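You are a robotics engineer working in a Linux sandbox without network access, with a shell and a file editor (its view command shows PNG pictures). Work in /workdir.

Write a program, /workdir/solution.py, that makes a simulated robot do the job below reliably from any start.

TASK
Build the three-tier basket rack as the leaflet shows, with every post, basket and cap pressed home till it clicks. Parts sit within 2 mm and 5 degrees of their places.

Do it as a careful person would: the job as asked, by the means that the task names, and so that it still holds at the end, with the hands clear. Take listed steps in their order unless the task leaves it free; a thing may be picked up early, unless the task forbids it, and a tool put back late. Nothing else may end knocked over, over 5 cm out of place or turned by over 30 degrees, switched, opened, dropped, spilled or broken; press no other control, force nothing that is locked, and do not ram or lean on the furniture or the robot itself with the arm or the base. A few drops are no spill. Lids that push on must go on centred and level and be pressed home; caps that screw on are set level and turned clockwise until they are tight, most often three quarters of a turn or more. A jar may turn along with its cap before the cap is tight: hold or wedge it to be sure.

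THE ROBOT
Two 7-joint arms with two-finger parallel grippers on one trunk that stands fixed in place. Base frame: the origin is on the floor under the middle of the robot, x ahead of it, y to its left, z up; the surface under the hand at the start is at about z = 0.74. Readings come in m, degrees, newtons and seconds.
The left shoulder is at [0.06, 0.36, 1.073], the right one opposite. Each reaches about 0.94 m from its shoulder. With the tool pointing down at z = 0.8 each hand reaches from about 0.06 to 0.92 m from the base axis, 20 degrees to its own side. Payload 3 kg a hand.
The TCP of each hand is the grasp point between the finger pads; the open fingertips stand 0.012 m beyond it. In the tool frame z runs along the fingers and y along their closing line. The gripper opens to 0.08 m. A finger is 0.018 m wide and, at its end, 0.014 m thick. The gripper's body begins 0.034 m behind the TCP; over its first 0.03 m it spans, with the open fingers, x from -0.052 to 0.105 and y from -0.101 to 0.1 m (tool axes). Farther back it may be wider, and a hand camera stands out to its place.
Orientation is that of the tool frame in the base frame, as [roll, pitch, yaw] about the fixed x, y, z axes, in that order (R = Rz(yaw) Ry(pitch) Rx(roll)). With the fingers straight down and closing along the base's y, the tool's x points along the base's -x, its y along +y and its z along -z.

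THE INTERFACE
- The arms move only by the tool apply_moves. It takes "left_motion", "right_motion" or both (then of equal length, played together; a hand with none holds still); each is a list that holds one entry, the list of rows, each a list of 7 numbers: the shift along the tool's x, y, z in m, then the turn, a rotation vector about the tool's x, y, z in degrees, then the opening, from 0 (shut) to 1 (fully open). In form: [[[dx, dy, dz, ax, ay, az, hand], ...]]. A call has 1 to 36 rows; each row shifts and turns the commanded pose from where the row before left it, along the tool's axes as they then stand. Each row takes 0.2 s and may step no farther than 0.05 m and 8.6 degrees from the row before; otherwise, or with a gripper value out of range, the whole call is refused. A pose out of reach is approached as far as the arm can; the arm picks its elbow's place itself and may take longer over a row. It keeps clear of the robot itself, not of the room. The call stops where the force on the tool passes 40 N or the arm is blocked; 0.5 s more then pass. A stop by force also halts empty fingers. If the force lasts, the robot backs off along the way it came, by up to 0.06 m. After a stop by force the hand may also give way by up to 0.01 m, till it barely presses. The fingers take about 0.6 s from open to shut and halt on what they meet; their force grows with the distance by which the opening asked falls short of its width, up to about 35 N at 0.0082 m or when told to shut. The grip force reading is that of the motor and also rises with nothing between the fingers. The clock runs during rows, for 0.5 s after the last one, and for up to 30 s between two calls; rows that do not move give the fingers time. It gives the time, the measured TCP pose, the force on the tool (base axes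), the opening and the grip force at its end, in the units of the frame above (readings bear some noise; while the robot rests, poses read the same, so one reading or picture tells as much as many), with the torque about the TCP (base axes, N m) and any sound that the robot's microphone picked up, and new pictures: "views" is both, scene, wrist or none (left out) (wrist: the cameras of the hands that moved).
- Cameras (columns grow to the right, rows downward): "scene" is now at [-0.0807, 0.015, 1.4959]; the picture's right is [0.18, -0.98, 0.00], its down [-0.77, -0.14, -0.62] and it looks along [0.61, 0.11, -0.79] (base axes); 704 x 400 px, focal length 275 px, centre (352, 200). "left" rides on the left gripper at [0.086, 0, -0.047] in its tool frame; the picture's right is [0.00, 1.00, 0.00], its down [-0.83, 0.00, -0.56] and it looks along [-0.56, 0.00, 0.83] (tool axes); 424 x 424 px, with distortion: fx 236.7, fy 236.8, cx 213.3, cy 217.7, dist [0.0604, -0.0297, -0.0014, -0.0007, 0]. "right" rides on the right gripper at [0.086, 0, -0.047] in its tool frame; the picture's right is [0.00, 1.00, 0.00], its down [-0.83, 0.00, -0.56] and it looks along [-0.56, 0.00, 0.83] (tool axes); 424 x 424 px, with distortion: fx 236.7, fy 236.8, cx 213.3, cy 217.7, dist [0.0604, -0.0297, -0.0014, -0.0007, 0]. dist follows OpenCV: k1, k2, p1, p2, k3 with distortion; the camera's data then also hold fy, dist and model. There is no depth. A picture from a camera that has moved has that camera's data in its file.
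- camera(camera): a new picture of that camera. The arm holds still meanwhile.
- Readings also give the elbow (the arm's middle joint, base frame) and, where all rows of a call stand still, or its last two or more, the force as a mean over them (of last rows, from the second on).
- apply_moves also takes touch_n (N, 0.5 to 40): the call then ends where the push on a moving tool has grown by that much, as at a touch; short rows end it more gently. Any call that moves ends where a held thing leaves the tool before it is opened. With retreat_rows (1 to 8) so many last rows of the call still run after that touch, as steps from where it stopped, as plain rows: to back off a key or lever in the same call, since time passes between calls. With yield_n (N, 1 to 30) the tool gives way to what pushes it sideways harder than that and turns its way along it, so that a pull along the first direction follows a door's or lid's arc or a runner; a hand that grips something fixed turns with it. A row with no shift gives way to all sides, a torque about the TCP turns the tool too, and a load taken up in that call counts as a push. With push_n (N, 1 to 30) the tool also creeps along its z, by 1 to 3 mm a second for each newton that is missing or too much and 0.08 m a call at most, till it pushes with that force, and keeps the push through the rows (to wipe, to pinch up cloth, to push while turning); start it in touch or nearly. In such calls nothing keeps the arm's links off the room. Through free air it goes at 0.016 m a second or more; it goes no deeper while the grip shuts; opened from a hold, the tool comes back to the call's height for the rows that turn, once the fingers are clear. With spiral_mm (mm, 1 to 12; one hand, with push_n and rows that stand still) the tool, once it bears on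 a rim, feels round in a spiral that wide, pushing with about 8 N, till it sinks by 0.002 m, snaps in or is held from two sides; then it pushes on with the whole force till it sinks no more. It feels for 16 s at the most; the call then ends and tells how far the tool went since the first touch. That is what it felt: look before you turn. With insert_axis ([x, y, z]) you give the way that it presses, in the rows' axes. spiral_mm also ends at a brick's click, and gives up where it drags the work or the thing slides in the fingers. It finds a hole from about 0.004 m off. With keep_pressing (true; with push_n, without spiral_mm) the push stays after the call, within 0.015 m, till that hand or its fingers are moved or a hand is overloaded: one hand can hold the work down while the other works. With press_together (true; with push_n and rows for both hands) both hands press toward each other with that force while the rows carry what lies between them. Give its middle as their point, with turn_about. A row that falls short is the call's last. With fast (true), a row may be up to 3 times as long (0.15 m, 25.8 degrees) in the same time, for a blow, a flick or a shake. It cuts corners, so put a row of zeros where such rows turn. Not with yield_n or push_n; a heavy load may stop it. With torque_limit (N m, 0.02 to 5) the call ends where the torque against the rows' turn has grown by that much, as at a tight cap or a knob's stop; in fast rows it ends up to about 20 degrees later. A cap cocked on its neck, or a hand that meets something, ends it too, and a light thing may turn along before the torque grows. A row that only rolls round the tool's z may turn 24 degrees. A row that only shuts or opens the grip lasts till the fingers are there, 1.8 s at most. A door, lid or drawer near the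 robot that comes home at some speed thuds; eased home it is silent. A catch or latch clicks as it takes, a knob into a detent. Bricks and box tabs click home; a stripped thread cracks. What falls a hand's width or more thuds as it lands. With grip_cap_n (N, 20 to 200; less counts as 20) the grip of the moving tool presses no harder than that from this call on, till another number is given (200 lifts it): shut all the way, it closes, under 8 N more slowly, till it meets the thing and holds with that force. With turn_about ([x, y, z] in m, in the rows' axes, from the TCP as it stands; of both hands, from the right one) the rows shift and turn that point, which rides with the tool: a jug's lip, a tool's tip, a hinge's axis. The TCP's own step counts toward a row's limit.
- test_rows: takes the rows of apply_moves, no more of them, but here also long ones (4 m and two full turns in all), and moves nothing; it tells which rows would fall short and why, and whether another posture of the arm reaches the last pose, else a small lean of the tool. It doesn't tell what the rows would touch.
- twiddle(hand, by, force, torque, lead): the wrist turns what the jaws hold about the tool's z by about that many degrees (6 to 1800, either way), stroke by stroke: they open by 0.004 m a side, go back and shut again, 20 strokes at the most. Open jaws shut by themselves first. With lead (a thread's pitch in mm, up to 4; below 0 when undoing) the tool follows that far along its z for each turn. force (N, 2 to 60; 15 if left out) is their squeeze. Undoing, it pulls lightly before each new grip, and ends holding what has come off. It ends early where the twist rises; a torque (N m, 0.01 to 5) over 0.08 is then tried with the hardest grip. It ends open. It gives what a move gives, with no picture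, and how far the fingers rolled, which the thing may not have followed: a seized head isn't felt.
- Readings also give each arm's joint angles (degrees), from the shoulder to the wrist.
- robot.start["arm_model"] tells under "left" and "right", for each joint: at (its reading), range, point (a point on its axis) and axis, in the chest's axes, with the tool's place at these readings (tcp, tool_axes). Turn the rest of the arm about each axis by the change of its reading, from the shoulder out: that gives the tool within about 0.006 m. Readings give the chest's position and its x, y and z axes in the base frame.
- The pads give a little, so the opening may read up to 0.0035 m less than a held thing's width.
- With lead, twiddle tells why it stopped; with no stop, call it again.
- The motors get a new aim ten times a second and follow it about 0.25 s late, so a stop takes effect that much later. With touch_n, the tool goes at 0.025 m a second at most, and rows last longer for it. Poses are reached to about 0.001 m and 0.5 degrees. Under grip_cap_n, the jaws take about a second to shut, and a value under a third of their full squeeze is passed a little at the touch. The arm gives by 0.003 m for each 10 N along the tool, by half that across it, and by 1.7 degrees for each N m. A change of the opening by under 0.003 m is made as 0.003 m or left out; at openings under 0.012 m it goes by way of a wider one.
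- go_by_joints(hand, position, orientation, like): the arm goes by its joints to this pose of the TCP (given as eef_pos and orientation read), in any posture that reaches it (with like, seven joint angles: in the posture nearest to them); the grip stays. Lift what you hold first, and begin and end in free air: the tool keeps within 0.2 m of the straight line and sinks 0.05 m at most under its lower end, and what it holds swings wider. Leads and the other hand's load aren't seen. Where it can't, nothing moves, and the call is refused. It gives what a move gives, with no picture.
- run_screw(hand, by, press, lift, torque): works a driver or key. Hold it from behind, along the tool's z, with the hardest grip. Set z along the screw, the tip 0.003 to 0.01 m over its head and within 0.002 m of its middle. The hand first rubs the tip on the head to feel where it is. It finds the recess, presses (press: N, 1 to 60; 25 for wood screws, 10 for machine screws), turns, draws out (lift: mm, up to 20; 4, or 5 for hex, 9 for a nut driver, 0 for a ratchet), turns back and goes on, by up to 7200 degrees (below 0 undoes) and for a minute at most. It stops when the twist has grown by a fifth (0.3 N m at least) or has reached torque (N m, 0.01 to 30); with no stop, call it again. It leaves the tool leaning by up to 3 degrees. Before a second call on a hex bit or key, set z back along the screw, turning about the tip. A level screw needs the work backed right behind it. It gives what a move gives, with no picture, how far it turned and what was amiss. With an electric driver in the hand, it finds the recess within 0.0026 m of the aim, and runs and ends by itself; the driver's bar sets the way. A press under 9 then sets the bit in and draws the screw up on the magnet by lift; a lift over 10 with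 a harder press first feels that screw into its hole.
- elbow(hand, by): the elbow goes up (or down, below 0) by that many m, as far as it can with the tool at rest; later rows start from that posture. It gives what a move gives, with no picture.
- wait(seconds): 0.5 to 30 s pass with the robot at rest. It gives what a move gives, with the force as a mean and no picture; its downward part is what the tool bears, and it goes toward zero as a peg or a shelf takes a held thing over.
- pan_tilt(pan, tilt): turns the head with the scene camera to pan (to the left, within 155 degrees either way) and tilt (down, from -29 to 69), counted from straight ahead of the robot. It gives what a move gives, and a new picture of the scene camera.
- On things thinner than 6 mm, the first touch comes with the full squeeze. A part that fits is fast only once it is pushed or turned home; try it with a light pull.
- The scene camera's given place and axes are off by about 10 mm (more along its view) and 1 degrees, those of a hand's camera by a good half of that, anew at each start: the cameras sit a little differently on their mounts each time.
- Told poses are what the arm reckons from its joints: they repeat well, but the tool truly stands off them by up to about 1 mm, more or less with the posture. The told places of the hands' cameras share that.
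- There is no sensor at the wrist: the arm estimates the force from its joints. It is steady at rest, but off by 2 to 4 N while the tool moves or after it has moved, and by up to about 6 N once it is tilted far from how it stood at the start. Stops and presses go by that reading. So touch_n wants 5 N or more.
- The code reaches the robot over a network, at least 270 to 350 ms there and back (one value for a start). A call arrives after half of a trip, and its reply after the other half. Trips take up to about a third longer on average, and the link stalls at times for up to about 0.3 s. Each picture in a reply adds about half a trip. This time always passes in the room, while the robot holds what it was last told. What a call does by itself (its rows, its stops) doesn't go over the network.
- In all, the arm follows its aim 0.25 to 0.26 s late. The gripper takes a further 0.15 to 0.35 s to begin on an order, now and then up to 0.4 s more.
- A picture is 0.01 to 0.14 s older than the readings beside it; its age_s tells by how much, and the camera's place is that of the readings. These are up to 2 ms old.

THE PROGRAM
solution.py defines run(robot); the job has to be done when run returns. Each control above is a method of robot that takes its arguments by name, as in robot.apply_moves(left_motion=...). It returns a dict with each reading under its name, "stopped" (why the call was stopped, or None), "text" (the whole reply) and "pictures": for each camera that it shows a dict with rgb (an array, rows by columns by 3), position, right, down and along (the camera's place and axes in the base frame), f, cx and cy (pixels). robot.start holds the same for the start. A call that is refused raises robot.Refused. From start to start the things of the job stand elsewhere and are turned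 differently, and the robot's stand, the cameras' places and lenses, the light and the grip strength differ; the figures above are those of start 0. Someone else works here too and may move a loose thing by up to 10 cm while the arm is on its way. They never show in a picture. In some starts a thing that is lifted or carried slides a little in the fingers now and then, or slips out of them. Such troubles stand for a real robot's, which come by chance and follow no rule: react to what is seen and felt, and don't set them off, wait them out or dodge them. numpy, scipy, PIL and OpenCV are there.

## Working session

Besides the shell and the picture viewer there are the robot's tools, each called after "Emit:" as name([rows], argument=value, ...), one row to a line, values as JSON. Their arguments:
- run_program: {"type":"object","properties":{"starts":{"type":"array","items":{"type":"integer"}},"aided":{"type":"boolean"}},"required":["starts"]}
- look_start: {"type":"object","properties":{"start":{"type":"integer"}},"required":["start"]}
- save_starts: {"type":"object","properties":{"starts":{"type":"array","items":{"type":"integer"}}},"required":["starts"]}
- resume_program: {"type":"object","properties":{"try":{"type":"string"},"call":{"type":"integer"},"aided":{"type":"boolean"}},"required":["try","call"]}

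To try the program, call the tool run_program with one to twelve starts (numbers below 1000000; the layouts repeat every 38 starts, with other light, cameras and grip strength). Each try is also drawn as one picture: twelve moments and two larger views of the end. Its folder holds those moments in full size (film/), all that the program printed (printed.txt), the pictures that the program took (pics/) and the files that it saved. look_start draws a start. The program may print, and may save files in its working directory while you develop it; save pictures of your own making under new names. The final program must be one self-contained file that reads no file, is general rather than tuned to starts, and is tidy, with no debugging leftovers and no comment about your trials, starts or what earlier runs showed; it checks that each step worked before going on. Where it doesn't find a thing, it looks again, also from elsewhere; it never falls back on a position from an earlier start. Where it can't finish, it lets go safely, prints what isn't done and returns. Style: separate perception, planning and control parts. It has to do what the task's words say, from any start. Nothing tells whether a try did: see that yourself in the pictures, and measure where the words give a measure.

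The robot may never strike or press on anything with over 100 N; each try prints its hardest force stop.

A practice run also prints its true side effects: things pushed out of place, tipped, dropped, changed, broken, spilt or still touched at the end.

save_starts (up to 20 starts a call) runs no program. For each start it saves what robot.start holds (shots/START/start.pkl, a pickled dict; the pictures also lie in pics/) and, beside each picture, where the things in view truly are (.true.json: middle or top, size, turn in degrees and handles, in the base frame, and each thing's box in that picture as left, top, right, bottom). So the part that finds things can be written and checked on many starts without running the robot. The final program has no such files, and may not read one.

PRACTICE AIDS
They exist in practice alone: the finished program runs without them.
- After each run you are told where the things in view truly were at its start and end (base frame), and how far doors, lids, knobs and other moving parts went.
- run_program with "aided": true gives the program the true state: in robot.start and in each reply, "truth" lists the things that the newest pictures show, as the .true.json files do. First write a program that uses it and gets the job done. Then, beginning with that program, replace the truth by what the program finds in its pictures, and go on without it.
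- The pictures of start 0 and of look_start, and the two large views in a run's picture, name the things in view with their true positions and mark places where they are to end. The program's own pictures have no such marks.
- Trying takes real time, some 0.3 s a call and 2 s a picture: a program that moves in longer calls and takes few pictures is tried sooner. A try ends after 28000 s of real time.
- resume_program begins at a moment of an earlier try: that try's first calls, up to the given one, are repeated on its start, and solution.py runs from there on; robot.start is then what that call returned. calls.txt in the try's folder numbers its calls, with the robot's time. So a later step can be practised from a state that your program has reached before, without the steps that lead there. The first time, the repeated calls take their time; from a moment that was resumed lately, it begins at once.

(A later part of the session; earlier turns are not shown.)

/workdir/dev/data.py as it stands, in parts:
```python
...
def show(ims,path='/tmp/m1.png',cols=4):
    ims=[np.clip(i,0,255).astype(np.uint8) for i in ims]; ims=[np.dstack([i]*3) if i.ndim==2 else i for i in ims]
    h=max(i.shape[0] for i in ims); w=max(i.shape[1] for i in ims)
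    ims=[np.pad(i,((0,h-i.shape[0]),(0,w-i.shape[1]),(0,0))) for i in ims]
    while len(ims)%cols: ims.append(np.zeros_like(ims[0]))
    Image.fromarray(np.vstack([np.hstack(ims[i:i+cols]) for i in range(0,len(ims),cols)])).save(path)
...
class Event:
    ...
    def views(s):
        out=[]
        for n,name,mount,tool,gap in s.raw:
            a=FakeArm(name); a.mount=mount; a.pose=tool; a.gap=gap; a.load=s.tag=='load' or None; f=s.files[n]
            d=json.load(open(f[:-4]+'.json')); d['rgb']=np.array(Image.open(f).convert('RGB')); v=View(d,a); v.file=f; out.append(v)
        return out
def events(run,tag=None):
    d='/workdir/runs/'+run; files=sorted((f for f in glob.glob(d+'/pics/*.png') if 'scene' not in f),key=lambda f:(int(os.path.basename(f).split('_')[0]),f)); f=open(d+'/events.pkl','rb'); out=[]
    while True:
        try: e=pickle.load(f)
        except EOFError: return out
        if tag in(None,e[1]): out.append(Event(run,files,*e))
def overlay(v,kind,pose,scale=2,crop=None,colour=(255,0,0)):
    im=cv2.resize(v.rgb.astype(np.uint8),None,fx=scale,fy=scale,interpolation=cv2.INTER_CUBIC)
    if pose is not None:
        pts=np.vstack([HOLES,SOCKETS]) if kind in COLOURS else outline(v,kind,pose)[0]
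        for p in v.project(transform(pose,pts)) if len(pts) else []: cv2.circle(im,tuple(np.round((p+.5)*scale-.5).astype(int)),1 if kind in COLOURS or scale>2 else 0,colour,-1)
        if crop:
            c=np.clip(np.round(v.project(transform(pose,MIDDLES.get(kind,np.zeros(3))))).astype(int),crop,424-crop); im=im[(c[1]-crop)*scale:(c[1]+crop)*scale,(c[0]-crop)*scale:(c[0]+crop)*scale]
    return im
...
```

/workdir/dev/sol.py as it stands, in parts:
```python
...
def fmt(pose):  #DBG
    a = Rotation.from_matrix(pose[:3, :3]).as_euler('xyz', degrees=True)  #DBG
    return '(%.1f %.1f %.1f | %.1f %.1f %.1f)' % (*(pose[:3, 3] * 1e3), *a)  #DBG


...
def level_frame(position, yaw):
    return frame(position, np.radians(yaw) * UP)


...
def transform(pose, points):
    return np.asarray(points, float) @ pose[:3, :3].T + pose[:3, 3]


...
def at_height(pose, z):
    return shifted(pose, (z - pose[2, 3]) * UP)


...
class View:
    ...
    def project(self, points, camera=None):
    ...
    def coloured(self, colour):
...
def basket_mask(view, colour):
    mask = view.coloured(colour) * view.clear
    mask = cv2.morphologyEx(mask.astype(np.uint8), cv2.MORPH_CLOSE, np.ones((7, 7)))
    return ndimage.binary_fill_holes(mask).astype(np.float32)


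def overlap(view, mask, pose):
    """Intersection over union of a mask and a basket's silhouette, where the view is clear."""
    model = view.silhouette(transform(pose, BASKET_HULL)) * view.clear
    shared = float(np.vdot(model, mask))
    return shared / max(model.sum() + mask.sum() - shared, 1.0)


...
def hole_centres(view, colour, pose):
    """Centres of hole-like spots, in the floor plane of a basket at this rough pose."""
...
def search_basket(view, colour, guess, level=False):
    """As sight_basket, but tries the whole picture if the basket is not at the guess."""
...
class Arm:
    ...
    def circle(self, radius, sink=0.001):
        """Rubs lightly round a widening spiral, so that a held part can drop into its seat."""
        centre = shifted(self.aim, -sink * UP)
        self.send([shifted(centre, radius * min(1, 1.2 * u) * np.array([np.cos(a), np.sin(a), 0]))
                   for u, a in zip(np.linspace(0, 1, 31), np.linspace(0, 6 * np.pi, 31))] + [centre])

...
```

Emit:
run_program(starts=[4,7,23,11,1,40,51,57,68,72])

```text
start 4: the program ran to its end; ended at 273 s after 141 calls; force stops 0; side effects: none; picture: runs/032_start4/film.png
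truly, at the start (base frame, m): footed blue basket middle [0.459, -0.002, 0.767], turned -1.0 degrees; white basket divider middle [0.332, 0.255, 0.774], turned -90.0 degrees; white basket divider middle [0.332, -0.355, 0.774], turned -90.0 degrees; pink basket middle [0.529, 0.289, 0.772], turned 94.0 degrees; yellow basket middle [0.561, -0.229, 0.772], turned -79.0 degrees; grey post middle [0.39, 0.345, 0.793], turned 90.0 degrees; grey post middle [0.39, 0.285, 0.793], turned 90.0 degrees; grey post middle [0.39, 0.225, 0.793], turned 90.0 degrees; grey post middle [0.39, 0.165, 0.793], turned 90.0 degrees; grey post middle [0.39, -0.265, 0.793], turned 90.0 degrees; grey post middle [0.39, -0.325, 0.793], turned 90.0 degrees; grey post middle [0.39, -0.385, 0.793], turned 90.0 degrees; grey post middle [0.39, -0.445, 0.793], turned 90.0 degrees; grey dome cap middle [0.347, 0.405, 0.752], turned 3.0 degrees; grey dome cap middle [0.298, 0.108, 0.752], turned 28.0 degrees; grey dome cap middle [0.309, -0.132, 0.752], turned -67.0 degrees
truly, at the end (base frame, m): footed blue basket middle [0.459, -0.002, 0.767], turned -1.0 degrees; white basket divider middle [0.332, 0.255, 0.774], turned -90.0 degrees; white basket divider middle [0.332, -0.355, 0.774], turned -90.0 degrees; pink basket middle [0.529, 0.289, 0.772], turned 94.0 degrees; yellow basket middle [0.561, -0.229, 0.772], turned -79.0 degrees; grey post middle [0.39, 0.345, 0.793], turned 90.0 degrees; grey post middle [0.39, 0.285, 0.793], turned 90.0 degrees; grey post middle [0.39, 0.225, 0.793], turned 90.0 degrees; grey post middle [0.39, 0.165, 0.793], turned 90.0 degrees; grey post middle [0.39, -0.265, 0.793], turned 90.0 degrees; grey post middle [0.39, -0.325, 0.793], turned 90.0 degrees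; grey post middle [0.39, -0.385, 0.793], turned 90.0 degrees; grey post middle [0.39, -0.445, 0.793], turned 90.0 degrees; grey dome cap middle [0.347, 0.405, 0.752], turned 3.0 degrees; grey dome cap middle [0.315, 0.45, 0.752], turned -17.0 degrees; grey dome cap middle [0.345, -0.099, 0.753], turned -20.0 degrees
Trying again: the cap slipped out of the fingers.
Trying again: there is no room to put the cap down.
Trying again: there is no room to put the cap down.
Trying again: there is no room to put the cap down.
Trying again: there is no room to put the cap down.
Not done: blue, post, post, post, post, pink, post, post, post, post, yellow, cap, cap, cap, cap, divider, divider.

start 7: the program ran to its end; ended at 596 s after 324 calls; force stops 0; side effects: none; picture: runs/032_start7/film.png
truly, at the start (base frame, m): footed blue basket middle [0.651, 0.057, 0.767], turned -136.0 degrees; white basket divider middle [0.59, 0.364, 0.774], turned -93.0 degrees; white basket divider middle [0.603, -0.267, 0.774], turned -94.0 degrees; pink basket middle [0.833, 0.317, 0.772], turned -164.0 degrees; yellow basket middle [0.825, -0.313, 0.772], turned 78.0 degrees; grey post middle [0.653, 0.45, 0.793], turned 87.0 degrees; grey post middle [0.65, 0.39, 0.793], turned 87.0 degrees; grey post middle [0.646, 0.331, 0.793], turned 87.0 degrees; grey post middle [0.643, 0.271, 0.793], turned 87.0 degrees; grey post middle [0.666, -0.181, 0.793], turned 86.0 degrees; grey post middle [0.663, -0.241, 0.793], turned 86.0 degrees; grey post middle [0.659, -0.301, 0.793], turned 86.0 degrees; grey post middle [0.655, -0.361, 0.793], turned 86.0 degrees; grey dome cap middle [0.537, 0.495, 0.752], turned 167.0 degrees; grey dome cap middle [0.677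, 0.507, 0.751], turned -1.0 degrees; grey dome cap middle [0.672, -0.103, 0.752], turned -4.0 degrees
truly, at the end (base frame, m): footed blue basket middle [0.606, 0.045, 0.767], turned 89.0 degrees; white basket divider middle [0.59, 0.364, 0.774], turned -93.0 degrees; white basket divider middle [0.603, -0.267, 0.774], turned -94.0 degrees; pink basket middle [0.606, 0.045, 0.859], turned 89.0 degrees; yellow basket middle [0.825, -0.313, 0.772], turned 78.0 degrees; grey post middle [0.669, 0.148, 0.914], turned 66.0 degrees; grey post middle [0.545, 0.15, 0.826], turned 36.0 degrees; grey post middle [0.545, 0.15, 0.914], turned 66.0 degrees; grey post middle [0.669, 0.148, 0.826], turned 36.0 degrees; grey post middle [0.666, -0.06, 0.826], turned 76.0 degrees; grey post middle [0.721, -0.483, 0.784], turned 115.0 degrees; grey post middle [0.666, -0.06, 0.914], turned 76.0 degrees; grey post middle [0.542, -0.058, 0.826], turned 75.0 degrees; grey dome cap middle [0.537, 0.495, 0.752], turned 167.0 degrees; grey dome cap middle [0.645, -0.467, 0.752], turned 26.0 degrees; grey dome cap middle [0.537, -0.255, 0.752], turned 120.0 degrees
Trying again: the place of the post is out of reach.
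Trying again: the rack was not seen.
Trying again: the place of the post is out of reach.
Trying again: the rack was not seen.
Trying again: the place of the post is out of reach.
Not done: post, yellow, cap, cap, cap, cap, divider, divider.

start 23: the program ran to its end; ended at 856 s after 454 calls; force stops 0; side effects: none; picture: runs/032_start23/film.png
truly, at the start (base frame, m): footed blue basket middle [0.705, 0.075, 0.767], turned -13.0 degrees; white basket divider middle [0.655, 0.347, 0.774], turned -87.0 degrees; white basket divider middle [0.63, -0.262, 0.774], turned -91.0 degrees; pink basket middle [0.855, 0.332, 0.772], turned 92.0 degrees; yellow basket middle [0.89, -0.23, 0.772], turned 2.0 degrees; grey post middle [0.708, 0.439, 0.793], turned 93.0 degrees; grey post middle [0.711, 0.38, 0.793], turned 93.0 degrees; grey post middle [0.715, 0.32, 0.793], turned 93.0 degrees; grey post middle [0.718, 0.26, 0.793], turned 93.0 degrees; grey post middle [0.689, -0.173, 0.793], turned 89.0 degrees; grey post middle [0.688, -0.233, 0.793], turned 89.0 degrees; grey post middle [0.687, -0.293, 0.793], turned 89.0 degrees; grey post middle [0.686, -0.353, 0.793], turned 89.0 degrees; grey dome cap middle [0.589, 0.478, 0.752], turned 130.0 degrees; grey dome cap middle [0.587, 0.364, 0.752], turned 161.0 degrees; grey dome cap middle [0.666, -0.06, 0.752], turned 41.0 degrees
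truly, at the end (base frame, m): footed blue basket middle [0.649, 0.043, 0.767], turned -90.0 degrees; white basket divider middle [0.655, 0.347, 0.774], turned -87.0 degrees; white basket divider middle [0.63, -0.262, 0.774], turned -91.0 degrees; pink basket middle [0.649, 0.043, 0.859], turned 90.0 degrees; yellow basket middle [0.649, 0.043, 0.947], turned -90.0 degrees; grey post middle [0.587, 0.147, 0.914], turned 74.0 degrees; grey post middle [0.587, 0.147, 0.826], turned 103.0 degrees; grey post middle [0.711, -0.061, 0.826], turned 155.0 degrees; grey post middle [0.587, -0.061, 0.826], turned 109.0 degrees; grey post middle [0.711, -0.061, 0.914], turned 154.0 degrees; grey post middle [0.587, -0.061, 0.914], turned 107.0 degrees; grey dome cap middle [0.712, 0.147, 0.972], turned 109.0 degrees; grey dome cap middle [0.588, 0.147, 0.972], turned 142.0 degrees; grey dome cap middle [0.705, -0.148, 0.761], turned 94.0 degrees; grey dome cap middle [0.711, -0.061, 0.972], turned -154.0 degrees
Trying again: the post slipped out of the fingers.
Trying again: the cap slipped out of the fingers.
Trying again: the cap cannot be grasped.
Trying again: no cap was found.
Trying again: no cap was found.
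Not done: cap, divider, divider.

start 11: the program ran to its end; ended at 1216 s after 619 calls; force stops 0; side effects: none; picture: runs/032_start11/film.png
truly, at the start (base frame, m): footed blue basket middle [0.473, -0.006, 0.767], turned -170.0 degrees; white basket divider middle [0.4, 0.289, 0.774], turned -92.0 degrees; white basket divider middle [0.382, -0.305, 0.774], turned -90.0 degrees; pink basket middle [0.616, 0.302, 0.772], turned 140.0 degrees; yellow basket middle [0.635, -0.345, 0.772], turned 130.0 degrees; grey post middle [0.461, 0.377, 0.793], turned 88.0 degrees; grey post middle [0.459, 0.317, 0.793], turned 88.0 degrees; grey post middle [0.457, 0.257, 0.793], turned 88.0 degrees; grey post middle [0.455, 0.197, 0.793], turned 88.0 degrees; grey post middle [0.44, -0.215, 0.793], turned 90.0 degrees; grey post middle [0.44, -0.275, 0.793], turned 90.0 degrees; grey post middle [0.44, -0.335, 0.793], turned 90.0 degrees; grey post middle [0.44, -0.395, 0.793], turned 90.0 degrees; grey dome cap middle [0.403, 0.394, 0.761], turned 88.0 degrees; grey dome cap middle [0.306, 0.252, 0.751], turned -76.0 degrees; grey dome cap middle [0.433, -0.116, 0.751], turned -146.0 degrees
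truly, at the end (base frame, m): footed blue basket middle [0.591, -0.009, 0.767], turned 86.0 degrees; white basket divider middle [0.594, 0.025, 0.952], turned -4.0 degrees; white basket divider middle [0.588, -0.043, 0.952], turned 176.0 degrees; pink basket middle [0.591, -0.009, 0.859], turned 86.0 degrees; yellow basket middle [0.591, -0.009, 0.947], turned 86.0 degrees; grey post middle [0.66, 0.09, 0.914], turned 108.0 degrees; grey post middle [0.537, 0.099, 0.914], turned 63.0 degrees; grey post middle [0.537, 0.099, 0.826], turned 33.0 degrees; grey post middle [0.645, -0.117, 0.826], turned 150.0 degrees; grey post middle [0.521, -0.108, 0.914], turned 105.0 degrees; grey post middle [0.645, -0.117, 0.914], turned 150.0 degrees; grey post middle [0.521, -0.108, 0.826], turned 105.0 degrees; grey dome cap middle [0.66, 0.09, 0.972], turned 63.0 degrees; grey dome cap middle [0.645, -0.117, 0.972], turned -76.0 degrees; grey dome cap middle [0.537, 0.099, 0.972], turned 8.0 degrees; grey dome cap middle [0.521, -0.108, 0.972], turned -85.0 degrees
Trying again: the cap is not where it was.
Trying again: the cap is not where it was.
solution.py:1881: UserWarning: Gimbal lock detected. Setting third angle to zero since it is not possible to uniquely determine all angles.
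  arm.move(*plan_route(self.world, arm.name, arm.aim, goal, arm.opening, arm.load, pivot), pivot=pivot)
Trying again: no cap was found.
The rack is built.

start 1: the program ran to its end; ended at 973 s after 508 calls; force stops 0; side effects: none; picture: runs/032_start1/film.png
truly, at the start (base frame, m): footed blue basket middle [0.552, 0.014, 0.767], turned -162.0 degrees; white basket divider middle [0.432, 0.295, 0.774], turned -87.0 degrees; white basket divider middle [0.43, -0.301, 0.774], turned -89.0 degrees; pink basket middle [0.662, 0.264, 0.772], turned -165.0 degrees; yellow basket middle [0.661, -0.255, 0.772], turned -158.0 degrees; grey post middle [0.484, 0.388, 0.793], turned 93.0 degrees; grey post middle [0.488, 0.328, 0.793], turned 93.0 degrees; grey post middle [0.492, 0.269, 0.793], turned 93.0 degrees; grey post middle [0.495, 0.209, 0.793], turned 93.0 degrees; grey post middle [0.486, -0.211, 0.793], turned 91.0 degrees; grey post middle [0.487, -0.271, 0.793], turned 91.0 degrees; grey post middle [0.488, -0.331, 0.793], turned 91.0 degrees; grey post middle [0.489, -0.391, 0.793], turned 91.0 degrees; grey dome cap middle [0.573, 0.379, 0.761], turned 91.0 degrees; grey dome cap middle [0.6, 0.436, 0.761], turned 152.0 degrees; grey dome cap middle [0.47, -0.125, 0.752], turned -91.0 degrees
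truly, at the end (base frame, m): footed blue basket middle [0.637, -0.006, 0.767], turned 90.0 degrees; white basket divider middle [0.638, 0.028, 0.952], turned 0.0 degrees; white basket divider middle [0.636, -0.04, 0.952], turned -180.0 degrees; pink basket middle [0.637, -0.006, 0.859], turned -90.0 degrees; yellow basket middle [0.637, -0.006, 0.947], turned -90.0 degrees; grey post middle [0.575, 0.098, 0.914], turned 75.0 degrees; grey post middle [0.575, 0.098, 0.826], turned 103.0 degrees; grey post middle [0.699, 0.098, 0.914], turned 74.0 degrees; grey post middle [0.698, -0.11, 0.826], turned 156.0 degrees; grey post middle [0.698, -0.11, 0.914], turned 110.0 degrees; grey post middle [0.574, -0.11, 0.826], turned 157.0 degrees; grey post middle [0.574, -0.11, 0.914], turned 112.0 degrees; grey dome cap middle [0.699, 0.098, 0.972], turned 70.0 degrees; grey dome cap middle [0.575, 0.098, 0.972], turned 131.0 degrees; grey dome cap middle [0.574, -0.11, 0.972], turned -11.0 degrees; grey dome cap middle [0.698, -0.11, 0.972], turned -106.0 degrees
The rack is built.

start 40: the program ran to its end; ended at 771 s after 392 calls; force stops 0; side effects: none; picture: runs/032_start40/film.png
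truly, at the start (base frame, m): footed blue basket middle [0.631, 0.067, 0.767], turned 98.0 degrees; white basket divider middle [0.417, 0.363, 0.774], turned -89.0 degrees; white basket divider middle [0.444, -0.239, 0.774], turned -95.0 degrees; pink basket middle [0.631, 0.358, 0.772], turned 8.0 degrees; yellow basket middle [0.641, -0.249, 0.772], turned -106.0 degrees; grey post middle [0.474, 0.455, 0.793], turned 91.0 degrees; grey post middle [0.475, 0.395, 0.793], turned 91.0 degrees; grey post middle [0.476, 0.335, 0.793], turned 91.0 degrees; grey post middle [0.477, 0.275, 0.793], turned 91.0 degrees; grey post middle [0.509, -0.154, 0.793], turned 85.0 degrees; grey post middle [0.504, -0.214, 0.793], turned 85.0 degrees; grey post middle [0.499, -0.274, 0.793], turned 85.0 degrees; grey post middle [0.494, -0.334, 0.793], turned 85.0 degrees; grey dome cap middle [0.563, 0.488, 0.761], turned -100.0 degrees; grey dome cap middle [0.436, 0.275, 0.761], turned 38.0 degrees; grey dome cap middle [0.412, 0.01, 0.752], turned 20.0 degrees
truly, at the end (base frame, m): footed blue basket middle [0.589, 0.062, 0.767], turned 91.0 degrees; white basket divider middle [0.588, 0.096, 0.952], turned 1.0 degrees; white basket divider middle [0.59, 0.028, 0.952], turned -179.0 degrees; pink basket middle [0.589, 0.062, 0.859], turned -89.0 degrees; yellow basket middle [0.589, 0.062, 0.947], turned -89.0 degrees; grey post middle [0.649, 0.167, 0.914], turned 72.0 degrees; grey post middle [0.525, 0.165, 0.826], turned 28.0 degrees; grey post middle [0.525, 0.165, 0.914], turned 72.0 degrees; grey post middle [0.652, -0.041, 0.826], turned 77.0 degrees; grey post middle [0.528, -0.043, 0.826], turned 77.0 degrees; grey post middle [0.652, -0.041, 0.914], turned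 77.0 degrees; grey post middle [0.528, -0.043, 0.914], turned 106.0 degrees; grey dome cap middle [0.649, 0.167, 0.972], turned -120.0 degrees; grey dome cap middle [0.525, 0.165, 0.972], turned 15.0 degrees; grey dome cap middle [0.652, -0.041, 0.972], turned 41.0 degrees; grey dome cap middle [0.528, -0.043, 0.972], turned 55.0 degrees
The rack is built.

start 51: the program ran to its end; ended at 837 s after 432 calls; force stops 0; side effects: none; picture: runs/032_start51/film.png
truly, at the start (base frame, m): footed blue basket middle [0.619, 0.012, 0.767], turned 156.0 degrees; white basket divider middle [0.495, 0.372, 0.774], turned -106.0 degrees; white basket divider middle [0.505, -0.266, 0.774], turned -87.0 degrees; pink basket middle [0.731, 0.315, 0.772], turned -99.0 degrees; yellow basket middle [0.727, -0.208, 0.772], turned 174.0 degrees; grey post middle [0.575, 0.443, 0.793], turned 74.0 degrees; grey post middle [0.559, 0.385, 0.793], turned 74.0 degrees; grey post middle [0.543, 0.328, 0.793], turned 74.0 degrees; grey post middle [0.527, 0.27, 0.793], turned 74.0 degrees; grey post middle [0.559, -0.174, 0.793], turned 93.0 degrees; grey post middle [0.562, -0.234, 0.793], turned 93.0 degrees; grey post middle [0.565, -0.294, 0.793], turned 93.0 degrees; grey post middle [0.568, -0.354, 0.793], turned 93.0 degrees; grey dome cap middle [0.542, 0.477, 0.761], turned 101.0 degrees; grey dome cap middle [0.418, 0.343, 0.752], turned 104.0 degrees; grey dome cap middle [0.523, -0.134, 0.761], turned 92.0 degrees
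truly, at the end (base frame, m): footed blue basket middle [0.497, 0.056, 0.767], turned 89.0 degrees; white basket divider middle [0.498, 0.09, 0.952], turned -1.0 degrees; white basket divider middle [0.497, 0.022, 0.952], turned 179.0 degrees; pink basket middle [0.497, 0.056, 0.859], turned 89.0 degrees; yellow basket middle [0.497, 0.056, 0.947], turned 89.0 degrees; grey post middle [0.561, 0.159, 0.914], turned 38.0 degrees; grey post middle [0.437, 0.161, 0.914], turned 53.0 degrees; grey post middle [0.437, 0.161, 0.826], turned 24.0 degrees; grey post middle [0.557, -0.049, 0.826], turned 142.0 degrees; grey post middle [0.433, -0.047, 0.914], turned 112.0 degrees; grey post middle [0.433, -0.047, 0.826], turned 142.0 degrees; grey dome cap middle [0.561, 0.159, 0.972], turned 80.0 degrees; grey dome cap middle [0.433, -0.047, 0.972], turned -70.0 degrees; grey dome cap middle [0.557, -0.049, 0.972], turned -144.0 degrees; grey dome cap middle [0.437, 0.161, 0.972], turned 78.0 degrees; dish cloth middle [0.566, 0.694, 0.74], its own corners [[0.438, 0.824, 0.741], [0.434, 0.575, 0.741], [0.686, 0.568, 0.741], [0.691, 0.818, 0.741]], 100% lying open
The rack is built.

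start 57: the program ran to its end; ended at 1903 s after 968 calls; force stops 0; side effects: none; picture: runs/032_start57/film.png
truly, at the start (base frame, m): footed blue basket middle [0.633, 0.071, 0.767], turned -172.0 degrees; white basket divider middle [0.546, 0.357, 0.774], turned -92.0 degrees; white basket divider middle [0.532, -0.255, 0.774], turned -90.0 degrees; pink basket middle [0.781, 0.327, 0.772], turned 113.0 degrees; yellow basket middle [0.736, -0.285, 0.772], turned 64.0 degrees; grey post middle [0.608, 0.445, 0.793], turned 88.0 degrees; grey post middle [0.605, 0.385, 0.793], turned 88.0 degrees; grey post middle [0.602, 0.325, 0.793], turned 88.0 degrees; grey post middle [0.6, 0.265, 0.793], turned 88.0 degrees; grey post middle [0.59, -0.165, 0.793], turned 90.0 degrees; grey post middle [0.59, -0.225, 0.793], turned 90.0 degrees; grey post middle [0.59, -0.285, 0.793], turned 90.0 degrees; grey post middle [0.59, -0.345, 0.793], turned 90.0 degrees; grey dome cap middle [0.615, 0.525, 0.752], turned -61.0 degrees; grey dome cap middle [0.582, 0.226, 0.761], turned 169.0 degrees; grey dome cap middle [0.603, -0.106, 0.752], turned -150.0 degrees
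truly, at the end (base frame, m): footed blue basket middle [0.72, 0.043, 0.767], turned 90.0 degrees; white basket divider middle [0.546, 0.357, 0.774], turned -92.0 degrees; white basket divider middle [0.532, -0.255, 0.774], turned -90.0 degrees; pink basket middle [0.72, 0.043, 0.859], turned 90.0 degrees; yellow basket middle [0.72, 0.043, 0.947], turned 90.0 degrees; grey post middle [0.658, 0.147, 0.914], turned 67.0 degrees; grey post middle [0.782, 0.147, 0.914], turned 38.0 degrees; grey post middle [0.658, 0.147, 0.826], turned 112.0 degrees; grey post middle [0.782, -0.061, 0.826], turned 110.0 degrees; grey post middle [0.782, -0.061, 0.914], turned 155.0 degrees; grey post middle [0.658, -0.061, 0.914], turned 110.0 degrees; grey post middle [0.658, -0.061, 0.826], turned 155.0 degrees; grey dome cap middle [0.658, 0.147, 0.972], turned 102.0 degrees; grey dome cap middle [0.658, -0.061, 0.972], turned -70.0 degrees; grey dome cap middle [0.718, -0.285, 0.761], turned 138.0 degrees
Trying again: the fingers missed the cap.
Not done: cap, divider, divider.

start 68: the program ran to its end; ended at 1009 s after 511 calls; force stops 0; side effects: none; picture: runs/032_start68/film.png
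truly, at the start (base frame, m): footed blue basket middle [0.754, 0.008, 0.767], turned 78.0 degrees; white basket divider middle [0.632, 0.305, 0.774], turned -90.0 degrees; white basket divider middle [0.643, -0.3, 0.774], turned -94.0 degrees; pink basket middle [0.874, 0.275, 0.772], turned 13.0 degrees; yellow basket middle [0.851, -0.348, 0.772], turned -2.0 degrees; grey post middle [0.69, 0.395, 0.793], turned 90.0 degrees; grey post middle [0.69, 0.335, 0.793], turned 90.0 degrees; grey post middle [0.69, 0.275, 0.793], turned 90.0 degrees; grey post middle [0.69, 0.215, 0.793], turned 90.0 degrees; grey post middle [0.708, -0.215, 0.793], turned 86.0 degrees; grey post middle [0.703, -0.275, 0.793], turned 86.0 degrees; grey post middle [0.699, -0.334, 0.793], turned 86.0 degrees; grey post middle [0.695, -0.394, 0.793], turned 86.0 degrees; grey dome cap middle [0.606, 0.484, 0.752], turned 35.0 degrees; grey dome cap middle [0.632, 0.2, 0.761], turned 90.0 degrees; grey dome cap middle [0.621, -0.037, 0.752], turned 43.0 degrees
truly, at the end (base frame, m): footed blue basket middle [0.657, -0.011, 0.767], turned 90.0 degrees; white basket divider middle [0.658, 0.023, 0.952], turned 1.0 degrees; white basket divider middle [0.657, -0.045, 0.952], turned -179.0 degrees; pink basket middle [0.657, -0.011, 0.859], turned 90.0 degrees; yellow basket middle [0.657, -0.011, 0.947], turned -90.0 degrees; grey post middle [0.595, 0.093, 0.914], turned 70.0 degrees; grey post middle [0.595, 0.093, 0.826], turned 116.0 degrees; grey post middle [0.719, 0.093, 0.914], turned 71.0 degrees; grey post middle [0.72, -0.115, 0.826], turned 76.0 degrees; grey post middle [0.596, -0.115, 0.914], turned 106.0 degrees; grey post middle [0.72, -0.115, 0.914], turned 77.0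 degrees; grey post middle [0.596, -0.115, 0.826], turned 76.0 degrees; grey dome cap middle [0.719, 0.093, 0.972], turned 15.0 degrees; grey dome cap middle [0.596, -0.115, 0.972], turned 109.0 degrees; grey dome cap middle [0.72, -0.115, 0.972], turned 123.0 degrees; grey dome cap middle [0.595, 0.093, 0.972], turned -79.0 degrees
Trying again: the cap does not go into its socket.
The rack is built.

start 72: the program ran to its end; ended at 869 s after 483 calls; force stops 0; side effects: none; picture: runs/032_start72/film.png
truly, at the start (base frame, m): footed blue basket middle [0.805, 0.056, 0.767], turned -173.0 degrees; white basket divider middle [0.639, 0.377, 0.774], turned -93.0 degrees; white basket divider middle [0.636, -0.248, 0.774], turned -91.0 degrees; pink basket middle [0.858, 0.295, 0.772], turned 174.0 degrees; yellow basket middle [0.877, -0.212, 0.772], turned -46.0 degrees; grey post middle [0.701, 0.464, 0.793], turned 87.0 degrees; grey post middle [0.698, 0.404, 0.793], turned 87.0 degrees; grey post middle [0.695, 0.344, 0.793], turned 87.0 degrees; grey post middle [0.692, 0.284, 0.793], turned 87.0 degrees; grey post middle [0.695, -0.159, 0.793], turned 89.0 degrees; grey post middle [0.695, -0.219, 0.793], turned 89.0 degrees; grey post middle [0.694, -0.279, 0.793], turned 89.0 degrees; grey post middle [0.693, -0.339, 0.793], turned 89.0 degrees; grey dome cap middle [0.585, 0.46, 0.752], turned 126.0 degrees; grey dome cap middle [0.634, 0.207, 0.752], turned 120.0 degrees; grey dome cap middle [0.619, -0.036, 0.752], turned -116.0 degrees
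truly, at the end (base frame, m): footed blue basket middle [0.653, 0.064, 0.767], turned 90.0 degrees; white basket divider middle [0.639, 0.377, 0.774], turned -93.0 degrees; white basket divider middle [0.636, -0.248, 0.774], turned -91.0 degrees; pink basket middle [0.653, 0.064, 0.859], turned -90.0 degrees; yellow basket middle [0.836, -0.3, 0.772], turned -51.0 degrees; grey post middle [0.592, 0.168, 0.914], turned 66.0 degrees; grey post middle [0.716, 0.167, 0.914], turned 37.0 degrees; grey post middle [0.592, 0.168, 0.826], turned 37.0 degrees; grey post middle [0.714, -0.041, 0.826], turned 154.0 degrees; grey post middle [0.59, -0.04, 0.914], turned 109.0 degrees; grey post middle [0.714, -0.041, 0.914], turned 154.0 degrees; grey post middle [0.59, -0.04, 0.826], turned 154.0 degrees; grey dome cap middle [0.585, 0.46, 0.752], turned 126.0 degrees; grey dome cap middle [0.628, -0.452, 0.752], turned -15.0 degrees; grey dome cap middle [0.719, -0.437, 0.752], turned -56.0 degrees; grey dome cap middle [0.587, -0.236, 0.752], turned -146.0 degrees
Trying again: the yellow basket does not stay in place.
Trying again: the yellow basket slipped out of the fingers.
Trying again: the yellow basket does not stay in place.
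Trying again: the yellow basket does not stay in place.
Trying again: the yellow basket does not stay in place.
Not done: yellow, cap, cap, cap, cap, divider, divider.
```

```bash
cd /workdir/dev; cat lg; echo ---4; ./lg 032_start4 100 280 'held|slide|posts|small' | cut -c1-170 | head -50
```

```text
#!/bin/bash
# lg run from to [exclude]
awk -v a=$2 -v b=$3 '$1>=a && $1<=b' /workdir/runs/$1/log.txt | grep -v -E "elbow|cap fits|follow|heard snap${4:+|$4}" | cut -c1-130 | awk '{$1=$1};1' | sed 's/-0\.0/0/g; s/ 0\.0/ 0/g'
---4
106 locate cap (297.0 108.0 740.0 | 0 0 0) -> (298.5 107.8 740.9 | 0.1 -0.6 0)
106 site cost 2.8659999999999997
106 site (354.0 -49.5 750.0 | 0 0 90.0) caps in the way 2
106 pick cap (298.5 107.8 740.9 | 0.1 -0.6 0)
106 grasp left fit 1.3 [15. 0. 0.] 093
110 locate cap (298.5 107.8 740.9 | 0.1 -0.6 0) -> (298.7 107.7 740.9 | 0.1 -0.8 0)
117 grip cap 0203 [-2.5, 0.2, 1.7]
118 put aside left (315.0 450.0 740.0 | 0 0 -30.0) [-30. 1. -0.]
128 down at (-0.4 -0.1 -0.6 | 0 0.1 0.3)
131 site cost 2.166
131 site (354.0 -49.5 750.0 | 0 0 90.0) caps in the way 1
145 locate cap (309.0 -132.0 740.0 | 0 0 0) -> (307.8 -131.5 741.1 | -0.4 -1.2 0)
145 site cost 2.166
145 site (354.0 -49.5 750.0 | 0 0 90.0) caps in the way 1
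145 pick cap (307.8 -131.5 741.1 | -0.4 -1.2 0)
145 grasp right fit 0.41 [60. 0. 0.] 084
150 locate cap (307.8 -131.5 741.1 | -0.4 -1.2 0) -> (307.9 -131.6 741.1 | -0.2 -1.2 0)
157 grip cap 02 [1.6, 1.9, 0.8]
158 put aside right (525.0 -450.0 749.0 | 0 0 60.0) [60. 0. 0.]
162 TROUBLE
193 survey {'post': 9, 'cap': 4, 'divider': 2, 'blue': 1, 'pink': 1, 'yellow': 1} table 0.74 edge 0.249
193 site cost 2.166
193 site (354.0 -49.5 750.0 | 0 0 90.0) caps in the way 1
207 locate cap (342.0 -93.0 740.0 | 0 0 0) -> (344.7 -88.7 762.2 | 141.9 -15.7 -56.6)
207 site cost 2.166
207 site (354.0 -49.5 750.0 | 0 0 90.0) caps in the way 1
207 pick cap (344.7 -88.7 762.2 | 141.9 -15.7 -56.6)
207 grasp left set down 7.3 [-128. 20. -0.] 0.215
224 locate cap (344.7 -88.7 762.2 | 141.9 -15.7 -56.6) -> (346.7 -88.5 762.2 | 141.6 -15.4 -56.8)
230 grip cap 0203 [-3.0, -2.1, -1.2]
231 TROUBLE
235 TROUBLE
238 TROUBLE
242 TROUBLE
```

```bash
cd /workdir/dev; echo ---7; ./lg 032_start7 515 600 'slide|posts|small' | cut -c1-170 | head -40;  echo ---72; ./lg 032_start72 585 730 'slide|posts|small' | cut -c1-170 | head -50
```

```text
---7
517 held 0.86 (-1.3 1.4 75.6 | 179.4 -1.2 180.0) -> (-1.7 1.7 75.6 | 179.4 -1.1 180.0)
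517 rack not seen
519 rack (592.9 47.3 830.2 | 0 0 -89.5)
522 held 0.86 (-1.7 1.7 75.6 | 179.4 -1.1 180.0) -> (-1.7 1.5 75.6 | 179.4 -1.3 180.0)
522 rack not seen
524 rack not seen
527 rack (600.2 44.6 834.9 | 0 0 -90.1)
527 TROUBLE
529 fit post right
531 held 0.9 (-1.7 1.5 75.6 | 179.4 -1.3 180.0) -> (-1.6 1.4 75.6 | 179.5 -1.2 180.0)
531 rack not seen
534 rack not seen
536 rack (598.9 44.2 837.7 | 0 0 -90.4)
539 held 0.87 (-1.6 1.4 75.6 | 179.5 -1.2 180.0) -> (-1.9 1.9 75.6 | 179.6 -1.1 180.0)
539 rack not seen
542 rack (591.5 47.2 828.7 | 0 0 -88.4)
544 held 0.86 (-1.9 1.9 75.6 | 179.6 -1.1 180.0) -> (-1.8 1.5 75.6 | 179.5 -1.3 180.0)
544 rack not seen
547 rack not seen
549 rack not seen
552 TROUBLE
554 fit post right
556 held 0.87 (-1.8 1.5 75.6 | 179.5 -1.3 180.0) -> (-1.5 1.5 75.6 | 179.4 -1.5 180.0)
556 rack not seen
559 rack not seen
562 rack (600.4 44.4 835.9 | 0 0 -90.5)
564 held 0.86 (-1.5 1.5 75.6 | 179.4 -1.5 180.0) -> (-1.9 1.9 75.6 | 179.5 -1.2 180.0)
564 rack not seen
566 rack not seen
569 rack (599.6 44.4 836.5 | 0 0 -90.4)
572 held 0.85 (-1.9 1.9 75.6 | 179.5 -1.2 180.0) -> (-2.1 2.1 75.5 | 179.6 -1.1 180.0)
572 rack not seen
575 rack not seen
577 rack (599.8 44.3 836.4 | 0 0 -90.6)
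577 TROUBLE
579 held 0.86 (-2.1 2.1 75.5 | 179.6 -1.1 180.0) -> (-1.3 2.0 75.6 | 179.7 -1.2 180.0)
579 put aside right (720.1 -480.1 738.7 | -0.3 0 30.0) [30. -1. -0.]
589 down at (-0.6 -0.7 -0.8 | 0.2 0.1 -0.1)
---72
587 off 2.5 0.2 (420.0 526.0 1119.9 | 180.0 0 180.0) [-4.2, -29.9, -17.9, 139.9, -9.2, 69.1, -16.6]
600 survey {'post': 0, 'cap': 4, 'divider': 2, 'blue': 0, 'pink': 0, 'yellow': 1} table 0.7399 edge 0.549
600 pick yellow (881.6 -216.2 749.9 | 0 0 134.0)
600 grasp right fit 0.23 [134. 0. 12.] 039
611 off 2.1 0.2 (822.6 -273.2 848.8 | -168.0 0 -46.0) [3.2, 49.9, 2.8, 78.5, 7.8, 42.4, -134.5]
611 locate yellow (881.6 -216.2 749.9 | 0 0 134.0) -> (877.5 -211.0 752.1 | 0.2 0.3 133.8)
616 locate yellow (877.5 -211.0 752.1 | 0.2 0.3 133.8) -> (877.1 -210.5 751.8 | 0.1 0.1 134.0)
618 grip yellow 014 [1.2, 0.9, 1.7]
620 fit yellow right
622 heard thud
622 STOP stopped in row 6 (right hand): the held thing left the tool; the commanded pose is now the measured one (836.6 -266.
622 TROUBLE
661 survey {'post': 1, 'cap': 3, 'divider': 2, 'blue': 0, 'pink': 0, 'yellow': 1} table 0.7399 edge 0.549
661 pick yellow (837.0 -299.4 749.9 | 0 0 128.2)
661 grasp right fit 0 [128. 0. 12.] 093
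672 locate yellow (837.0 -299.4 749.9 | 0 0 128.2) -> (836.6 -299.0 752.0 | 0.2 0.3 128.5)
676 locate yellow (836.6 -299.0 752.0 | 0.2 0.3 128.5) -> (819.4 -277.7 752.1 | 0.2 0.1 128.7)
678 grasp right fit 0 [129. 0. 12.] 0.109
680 locate yellow (819.4 -277.7 752.1 | 0.2 0.1 128.7) -> (836.5 -299.4 752.1 | 0.2 0.1 128.6)
685 locate yellow (836.5 -299.4 752.1 | 0.2 0.1 128.6) -> (846.6 -289.9 751.9 | 0.1 0.1 128.6)
687 grasp right fit 0 [129. 0. 12.] 083
688 locate yellow (846.6 -289.9 751.9 | 0.1 0.1 128.6) -> (836.4 -299.3 752.0 | 0.2 0.3 128.5)
693 locate yellow (836.4 -299.3 752.0 | 0.2 0.3 128.5) -> (819.4 -277.7 752.2 | 0.2 0.1 128.7)
695 grasp right fit 0 [129. 0. 12.] 0.11
697 locate yellow (819.4 -277.7 752.2 | 0.2 0.1 128.7) -> (836.7 -299.2 752.0 | 0.2 0.2 128.6)
701 locate yellow (836.7 -299.2 752.0 | 0.2 0.2 128.6) -> (846.4 -289.9 751.9 | 0.1 0.1 128.6)
703 TROUBLE
```

```bash
cd /workdir/dev; echo ---23; grep -n -B6 -A1 "left the tool" /workdir/runs/032_start23/log.txt | grep -v "elbow\|follow" | cut -c1-150 | awk '{$1=$1};1'; ./lg 032_start23 690 860 'slide|posts|small|held|rack|poke|press' | cut -c1-150 | tail -14; echo ---57; ./lg 032_start57 830 1010 'slide|posts|small|held|rack|poke|press|locate|down at|grip' | cut -c1-150 | head -24
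```

```text
---23
136- 456 pick post (686.0 -352.0 748.9 | 0.0 0.0 0.0)
137- 456 grasp right fit 0.06 [0. 0. 0.] 0.165
138- 460 locate post (686.0 -352.0 748.9 | 0.0 0.0 0.0) -> (687.4 -351.8 748.9 | 0.1 -0.0 -0.0)
139- 467 grip post 0.0163 [0.8, 1.9, 2.6]
140- 468 fit post right
141- 470 heard thud
142: 470 STOP stopped in row 6 (right hand): the held thing left the tool; the commanded pose is now the measured one (640.3 -211.4 956.5 | -179.6
143- 470 TROUBLE
--
175- 594 grasp right fit -0.06 [0. 0. 0.] 0.174
177- 597 locate cap (660.3 -465.4 741.3 | -0.6 -0.6 0.0) -> (659.8 -465.0 741.2 | -0.3 -0.9 0.0)
178- 604 grip cap 0.0202 [0.2, 2.3, 2.1]
179- 606 fit cap right
180- 609 heard thud
181: 609 STOP stopped in row 13 (right hand): the held thing left the tool; the commanded pose is now the measured one (706.2 -111.5 1043.6 | -179
182- 609 TROUBLE
709 fit cap left
726 pick cap (585.0 363.0 739.9 | 0 0 0)
733 locate cap (585.0 363.0 739.9 | 0 0 0) -> (587.6 364.1 741.0 | 0.3 -0.6 0)
733 grasp left fit 0.71 [0. 0. 0.] 0.254
735 locate cap (587.6 364.1 741.0 | 0.3 -0.6 0) -> (587.3 364.3 741.0 | 0.5 -0.8 0)
742 grip cap 0202 [-1.8, 1.2, 0.3]
743 fit cap left
759 pick cap (705.0 -144.0 748.9 | 0 0 0)
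772 locate cap (705.0 -144.0 748.9 | 0 0 0) -> (710.8 -145.6 770.5 | -162.8 -37.3 134.6)
772 TROUBLE
812 survey {'post': 0, 'cap': 0, 'divider': 2, 'blue': 0, 'pink': 0, 'yellow': 0} table 0.7399 edge 0.552
812 TROUBLE
850 survey {'post': 0, 'cap': 0, 'divider': 2, 'blue': 0, 'pink': 0, 'yellow': 0} table 0.7399 edge 0.552
850 TROUBLE
---57
837 fit cap right
837 put aside right (720.0 -285.0 749.4 | 0 0 30.0) [30. 1. -0.]
849 pick cap (719.2 -285.5 749.4 | 0.2 0.1 30.2)
858 grasp right fit 10.0 [0. 0. 0.] 0.121
868 fit cap right
868 put aside right (720.0 -285.0 749.4 | 0 0 30.0) [30. 0. -0.]
879 pick cap (718.8 -284.9 749.8 | 0.2 -0.1 30.2)
889 grasp right fit 10.0 [0. 0. 0.] 0.123
900 fit cap right
900 put aside right (720.0 -285.0 749.4 | 0 0 30.0) [30. 1. -0.]
911 pick cap (720.5 -284.9 749.4 | 0.1 -0.2 29.9)
920 grasp right fit 10.0 [0. 0. 0.] 0.122
930 fit cap right
930 put aside right (720.0 -285.0 749.4 | 0.1 0 30.0) [30. 0. 0.]
941 pick cap (720.0 -285.3 749.5 | -0.2 0.1 30.1)
951 grasp right fit 10.0 [0. 0. 0.] 0.122
961 fit cap right
961 put aside right (720.0 -285.0 749.4 | 0 0 30.0) [30. 1. 0.]
972 pick cap (720.0 -285.0 749.5 | 0 0 30.3)
981 grasp right fit 10.0 [0. 0. 0.] 0.122
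992 fit cap right
992 put aside right (720.0 -285.0 749.4 | 0 0 30.0) [30. 1. -0.]
1003 pick cap (719.3 -284.9 749.4 | 0 0.1 30.3)
```

```bash
cd /workdir/dev; cat > /tmp/a.py <<'EOF'
from data import *
ims=[]
E=[e for e in events('032_start7','rack') if e.clock>510]
for e in E[:1]:
    v=e.views[0]; ims.append(overlay(v,'pink',e.before,1)); s=search_basket(v,'pink',at_height(e.before,.838),level=True); print(fmt(e.before),s and fmt(s.pose))
print([ (round(e.clock),e.result is not None and fmt(e.result)) for e in events('032_start7','rack') if 400<e.clock<520])
E=[e for e in events('032_start72','locate') if 670<e.clock<690]
for e in E[:2]+E[3:4]: ims.append(overlay(e.views[0],'yellow',e.result,1))
show(ims,cols=4)
EOF
./py -W ignore /tmp/a.py
```

```text
(599.5 43.5 837.6 | 0.0 0.0 -90.6) None
[(403, '(605.3 46.5 839.3 | 0.0 0.0 -90.4)'), (434, '(605.1 47.0 836.6 | 0.0 0.0 -90.5)'), (468, False), (475, False), (483, False), (492, False), (497, False), (509, False), (517, False)]
```

View /tmp/m1.png

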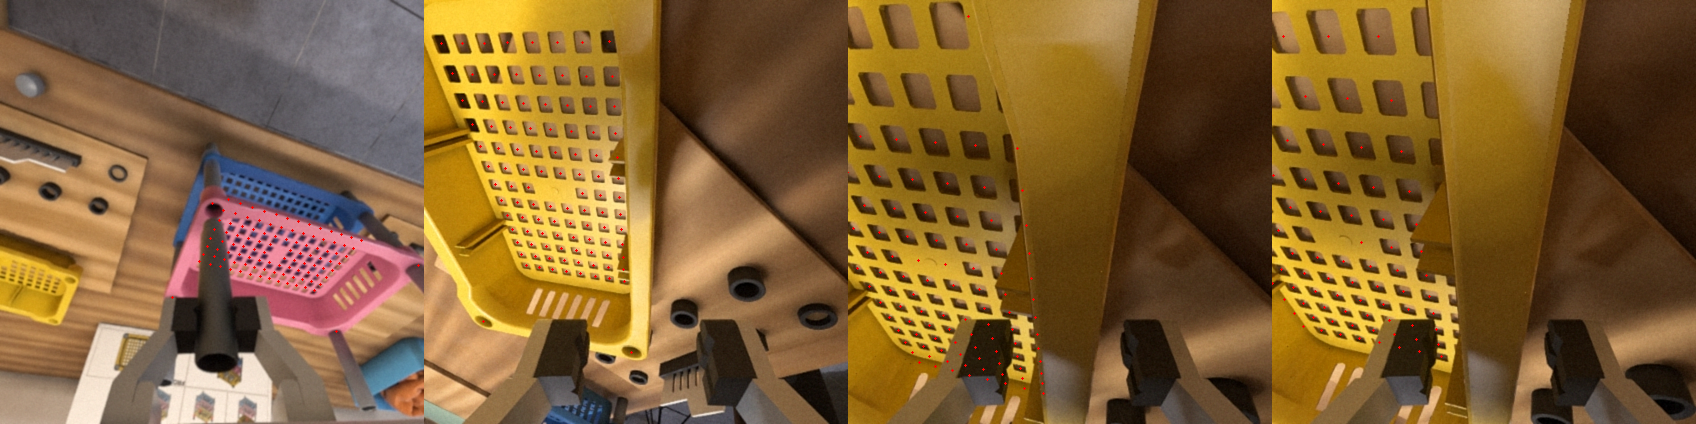

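```bash
cd /workdir/dev; cat > /tmp/a.py <<'EOF'
from data import *
ims=[]
E=[e for e in events('032_start7','rack') if e.clock>460]
true=level_frame((.6055,.046,.838),-90.5)
for e in (E[0],E[-1]):
    v=e.views[0]; m=basket_mask(v,'pink'); pts=hole_centres(v,'pink',true); print(len(pts),round(overlap(v,m,true),2))
    im=v.rgb.astype(np.uint8).copy()
    for p in v.project(transform(true,np.pad(pts,((0,0),(0,1))))): cv2.circle(im,tuple(np.round(p).astype(int)),1,(0,255,0),-1)
    ims+= [im,m*120+v.coloured('pink')*120]
    p=v.project(transform(true,[(0,0,0)]))[0].astype(int); print(v.rgb[p[1],p[0]],v.warmth[p[1],p[0]],v.rosiness[p[1],p[0]])
show(ims,cols=4)
EOF
./py -W ignore /tmp/a.py
```

```text
54 0.83
[254. 150. 170.] 0.13680781 0.2019544
46 0.83
[234. 134. 154.] 0.14234875 0.21352313
```

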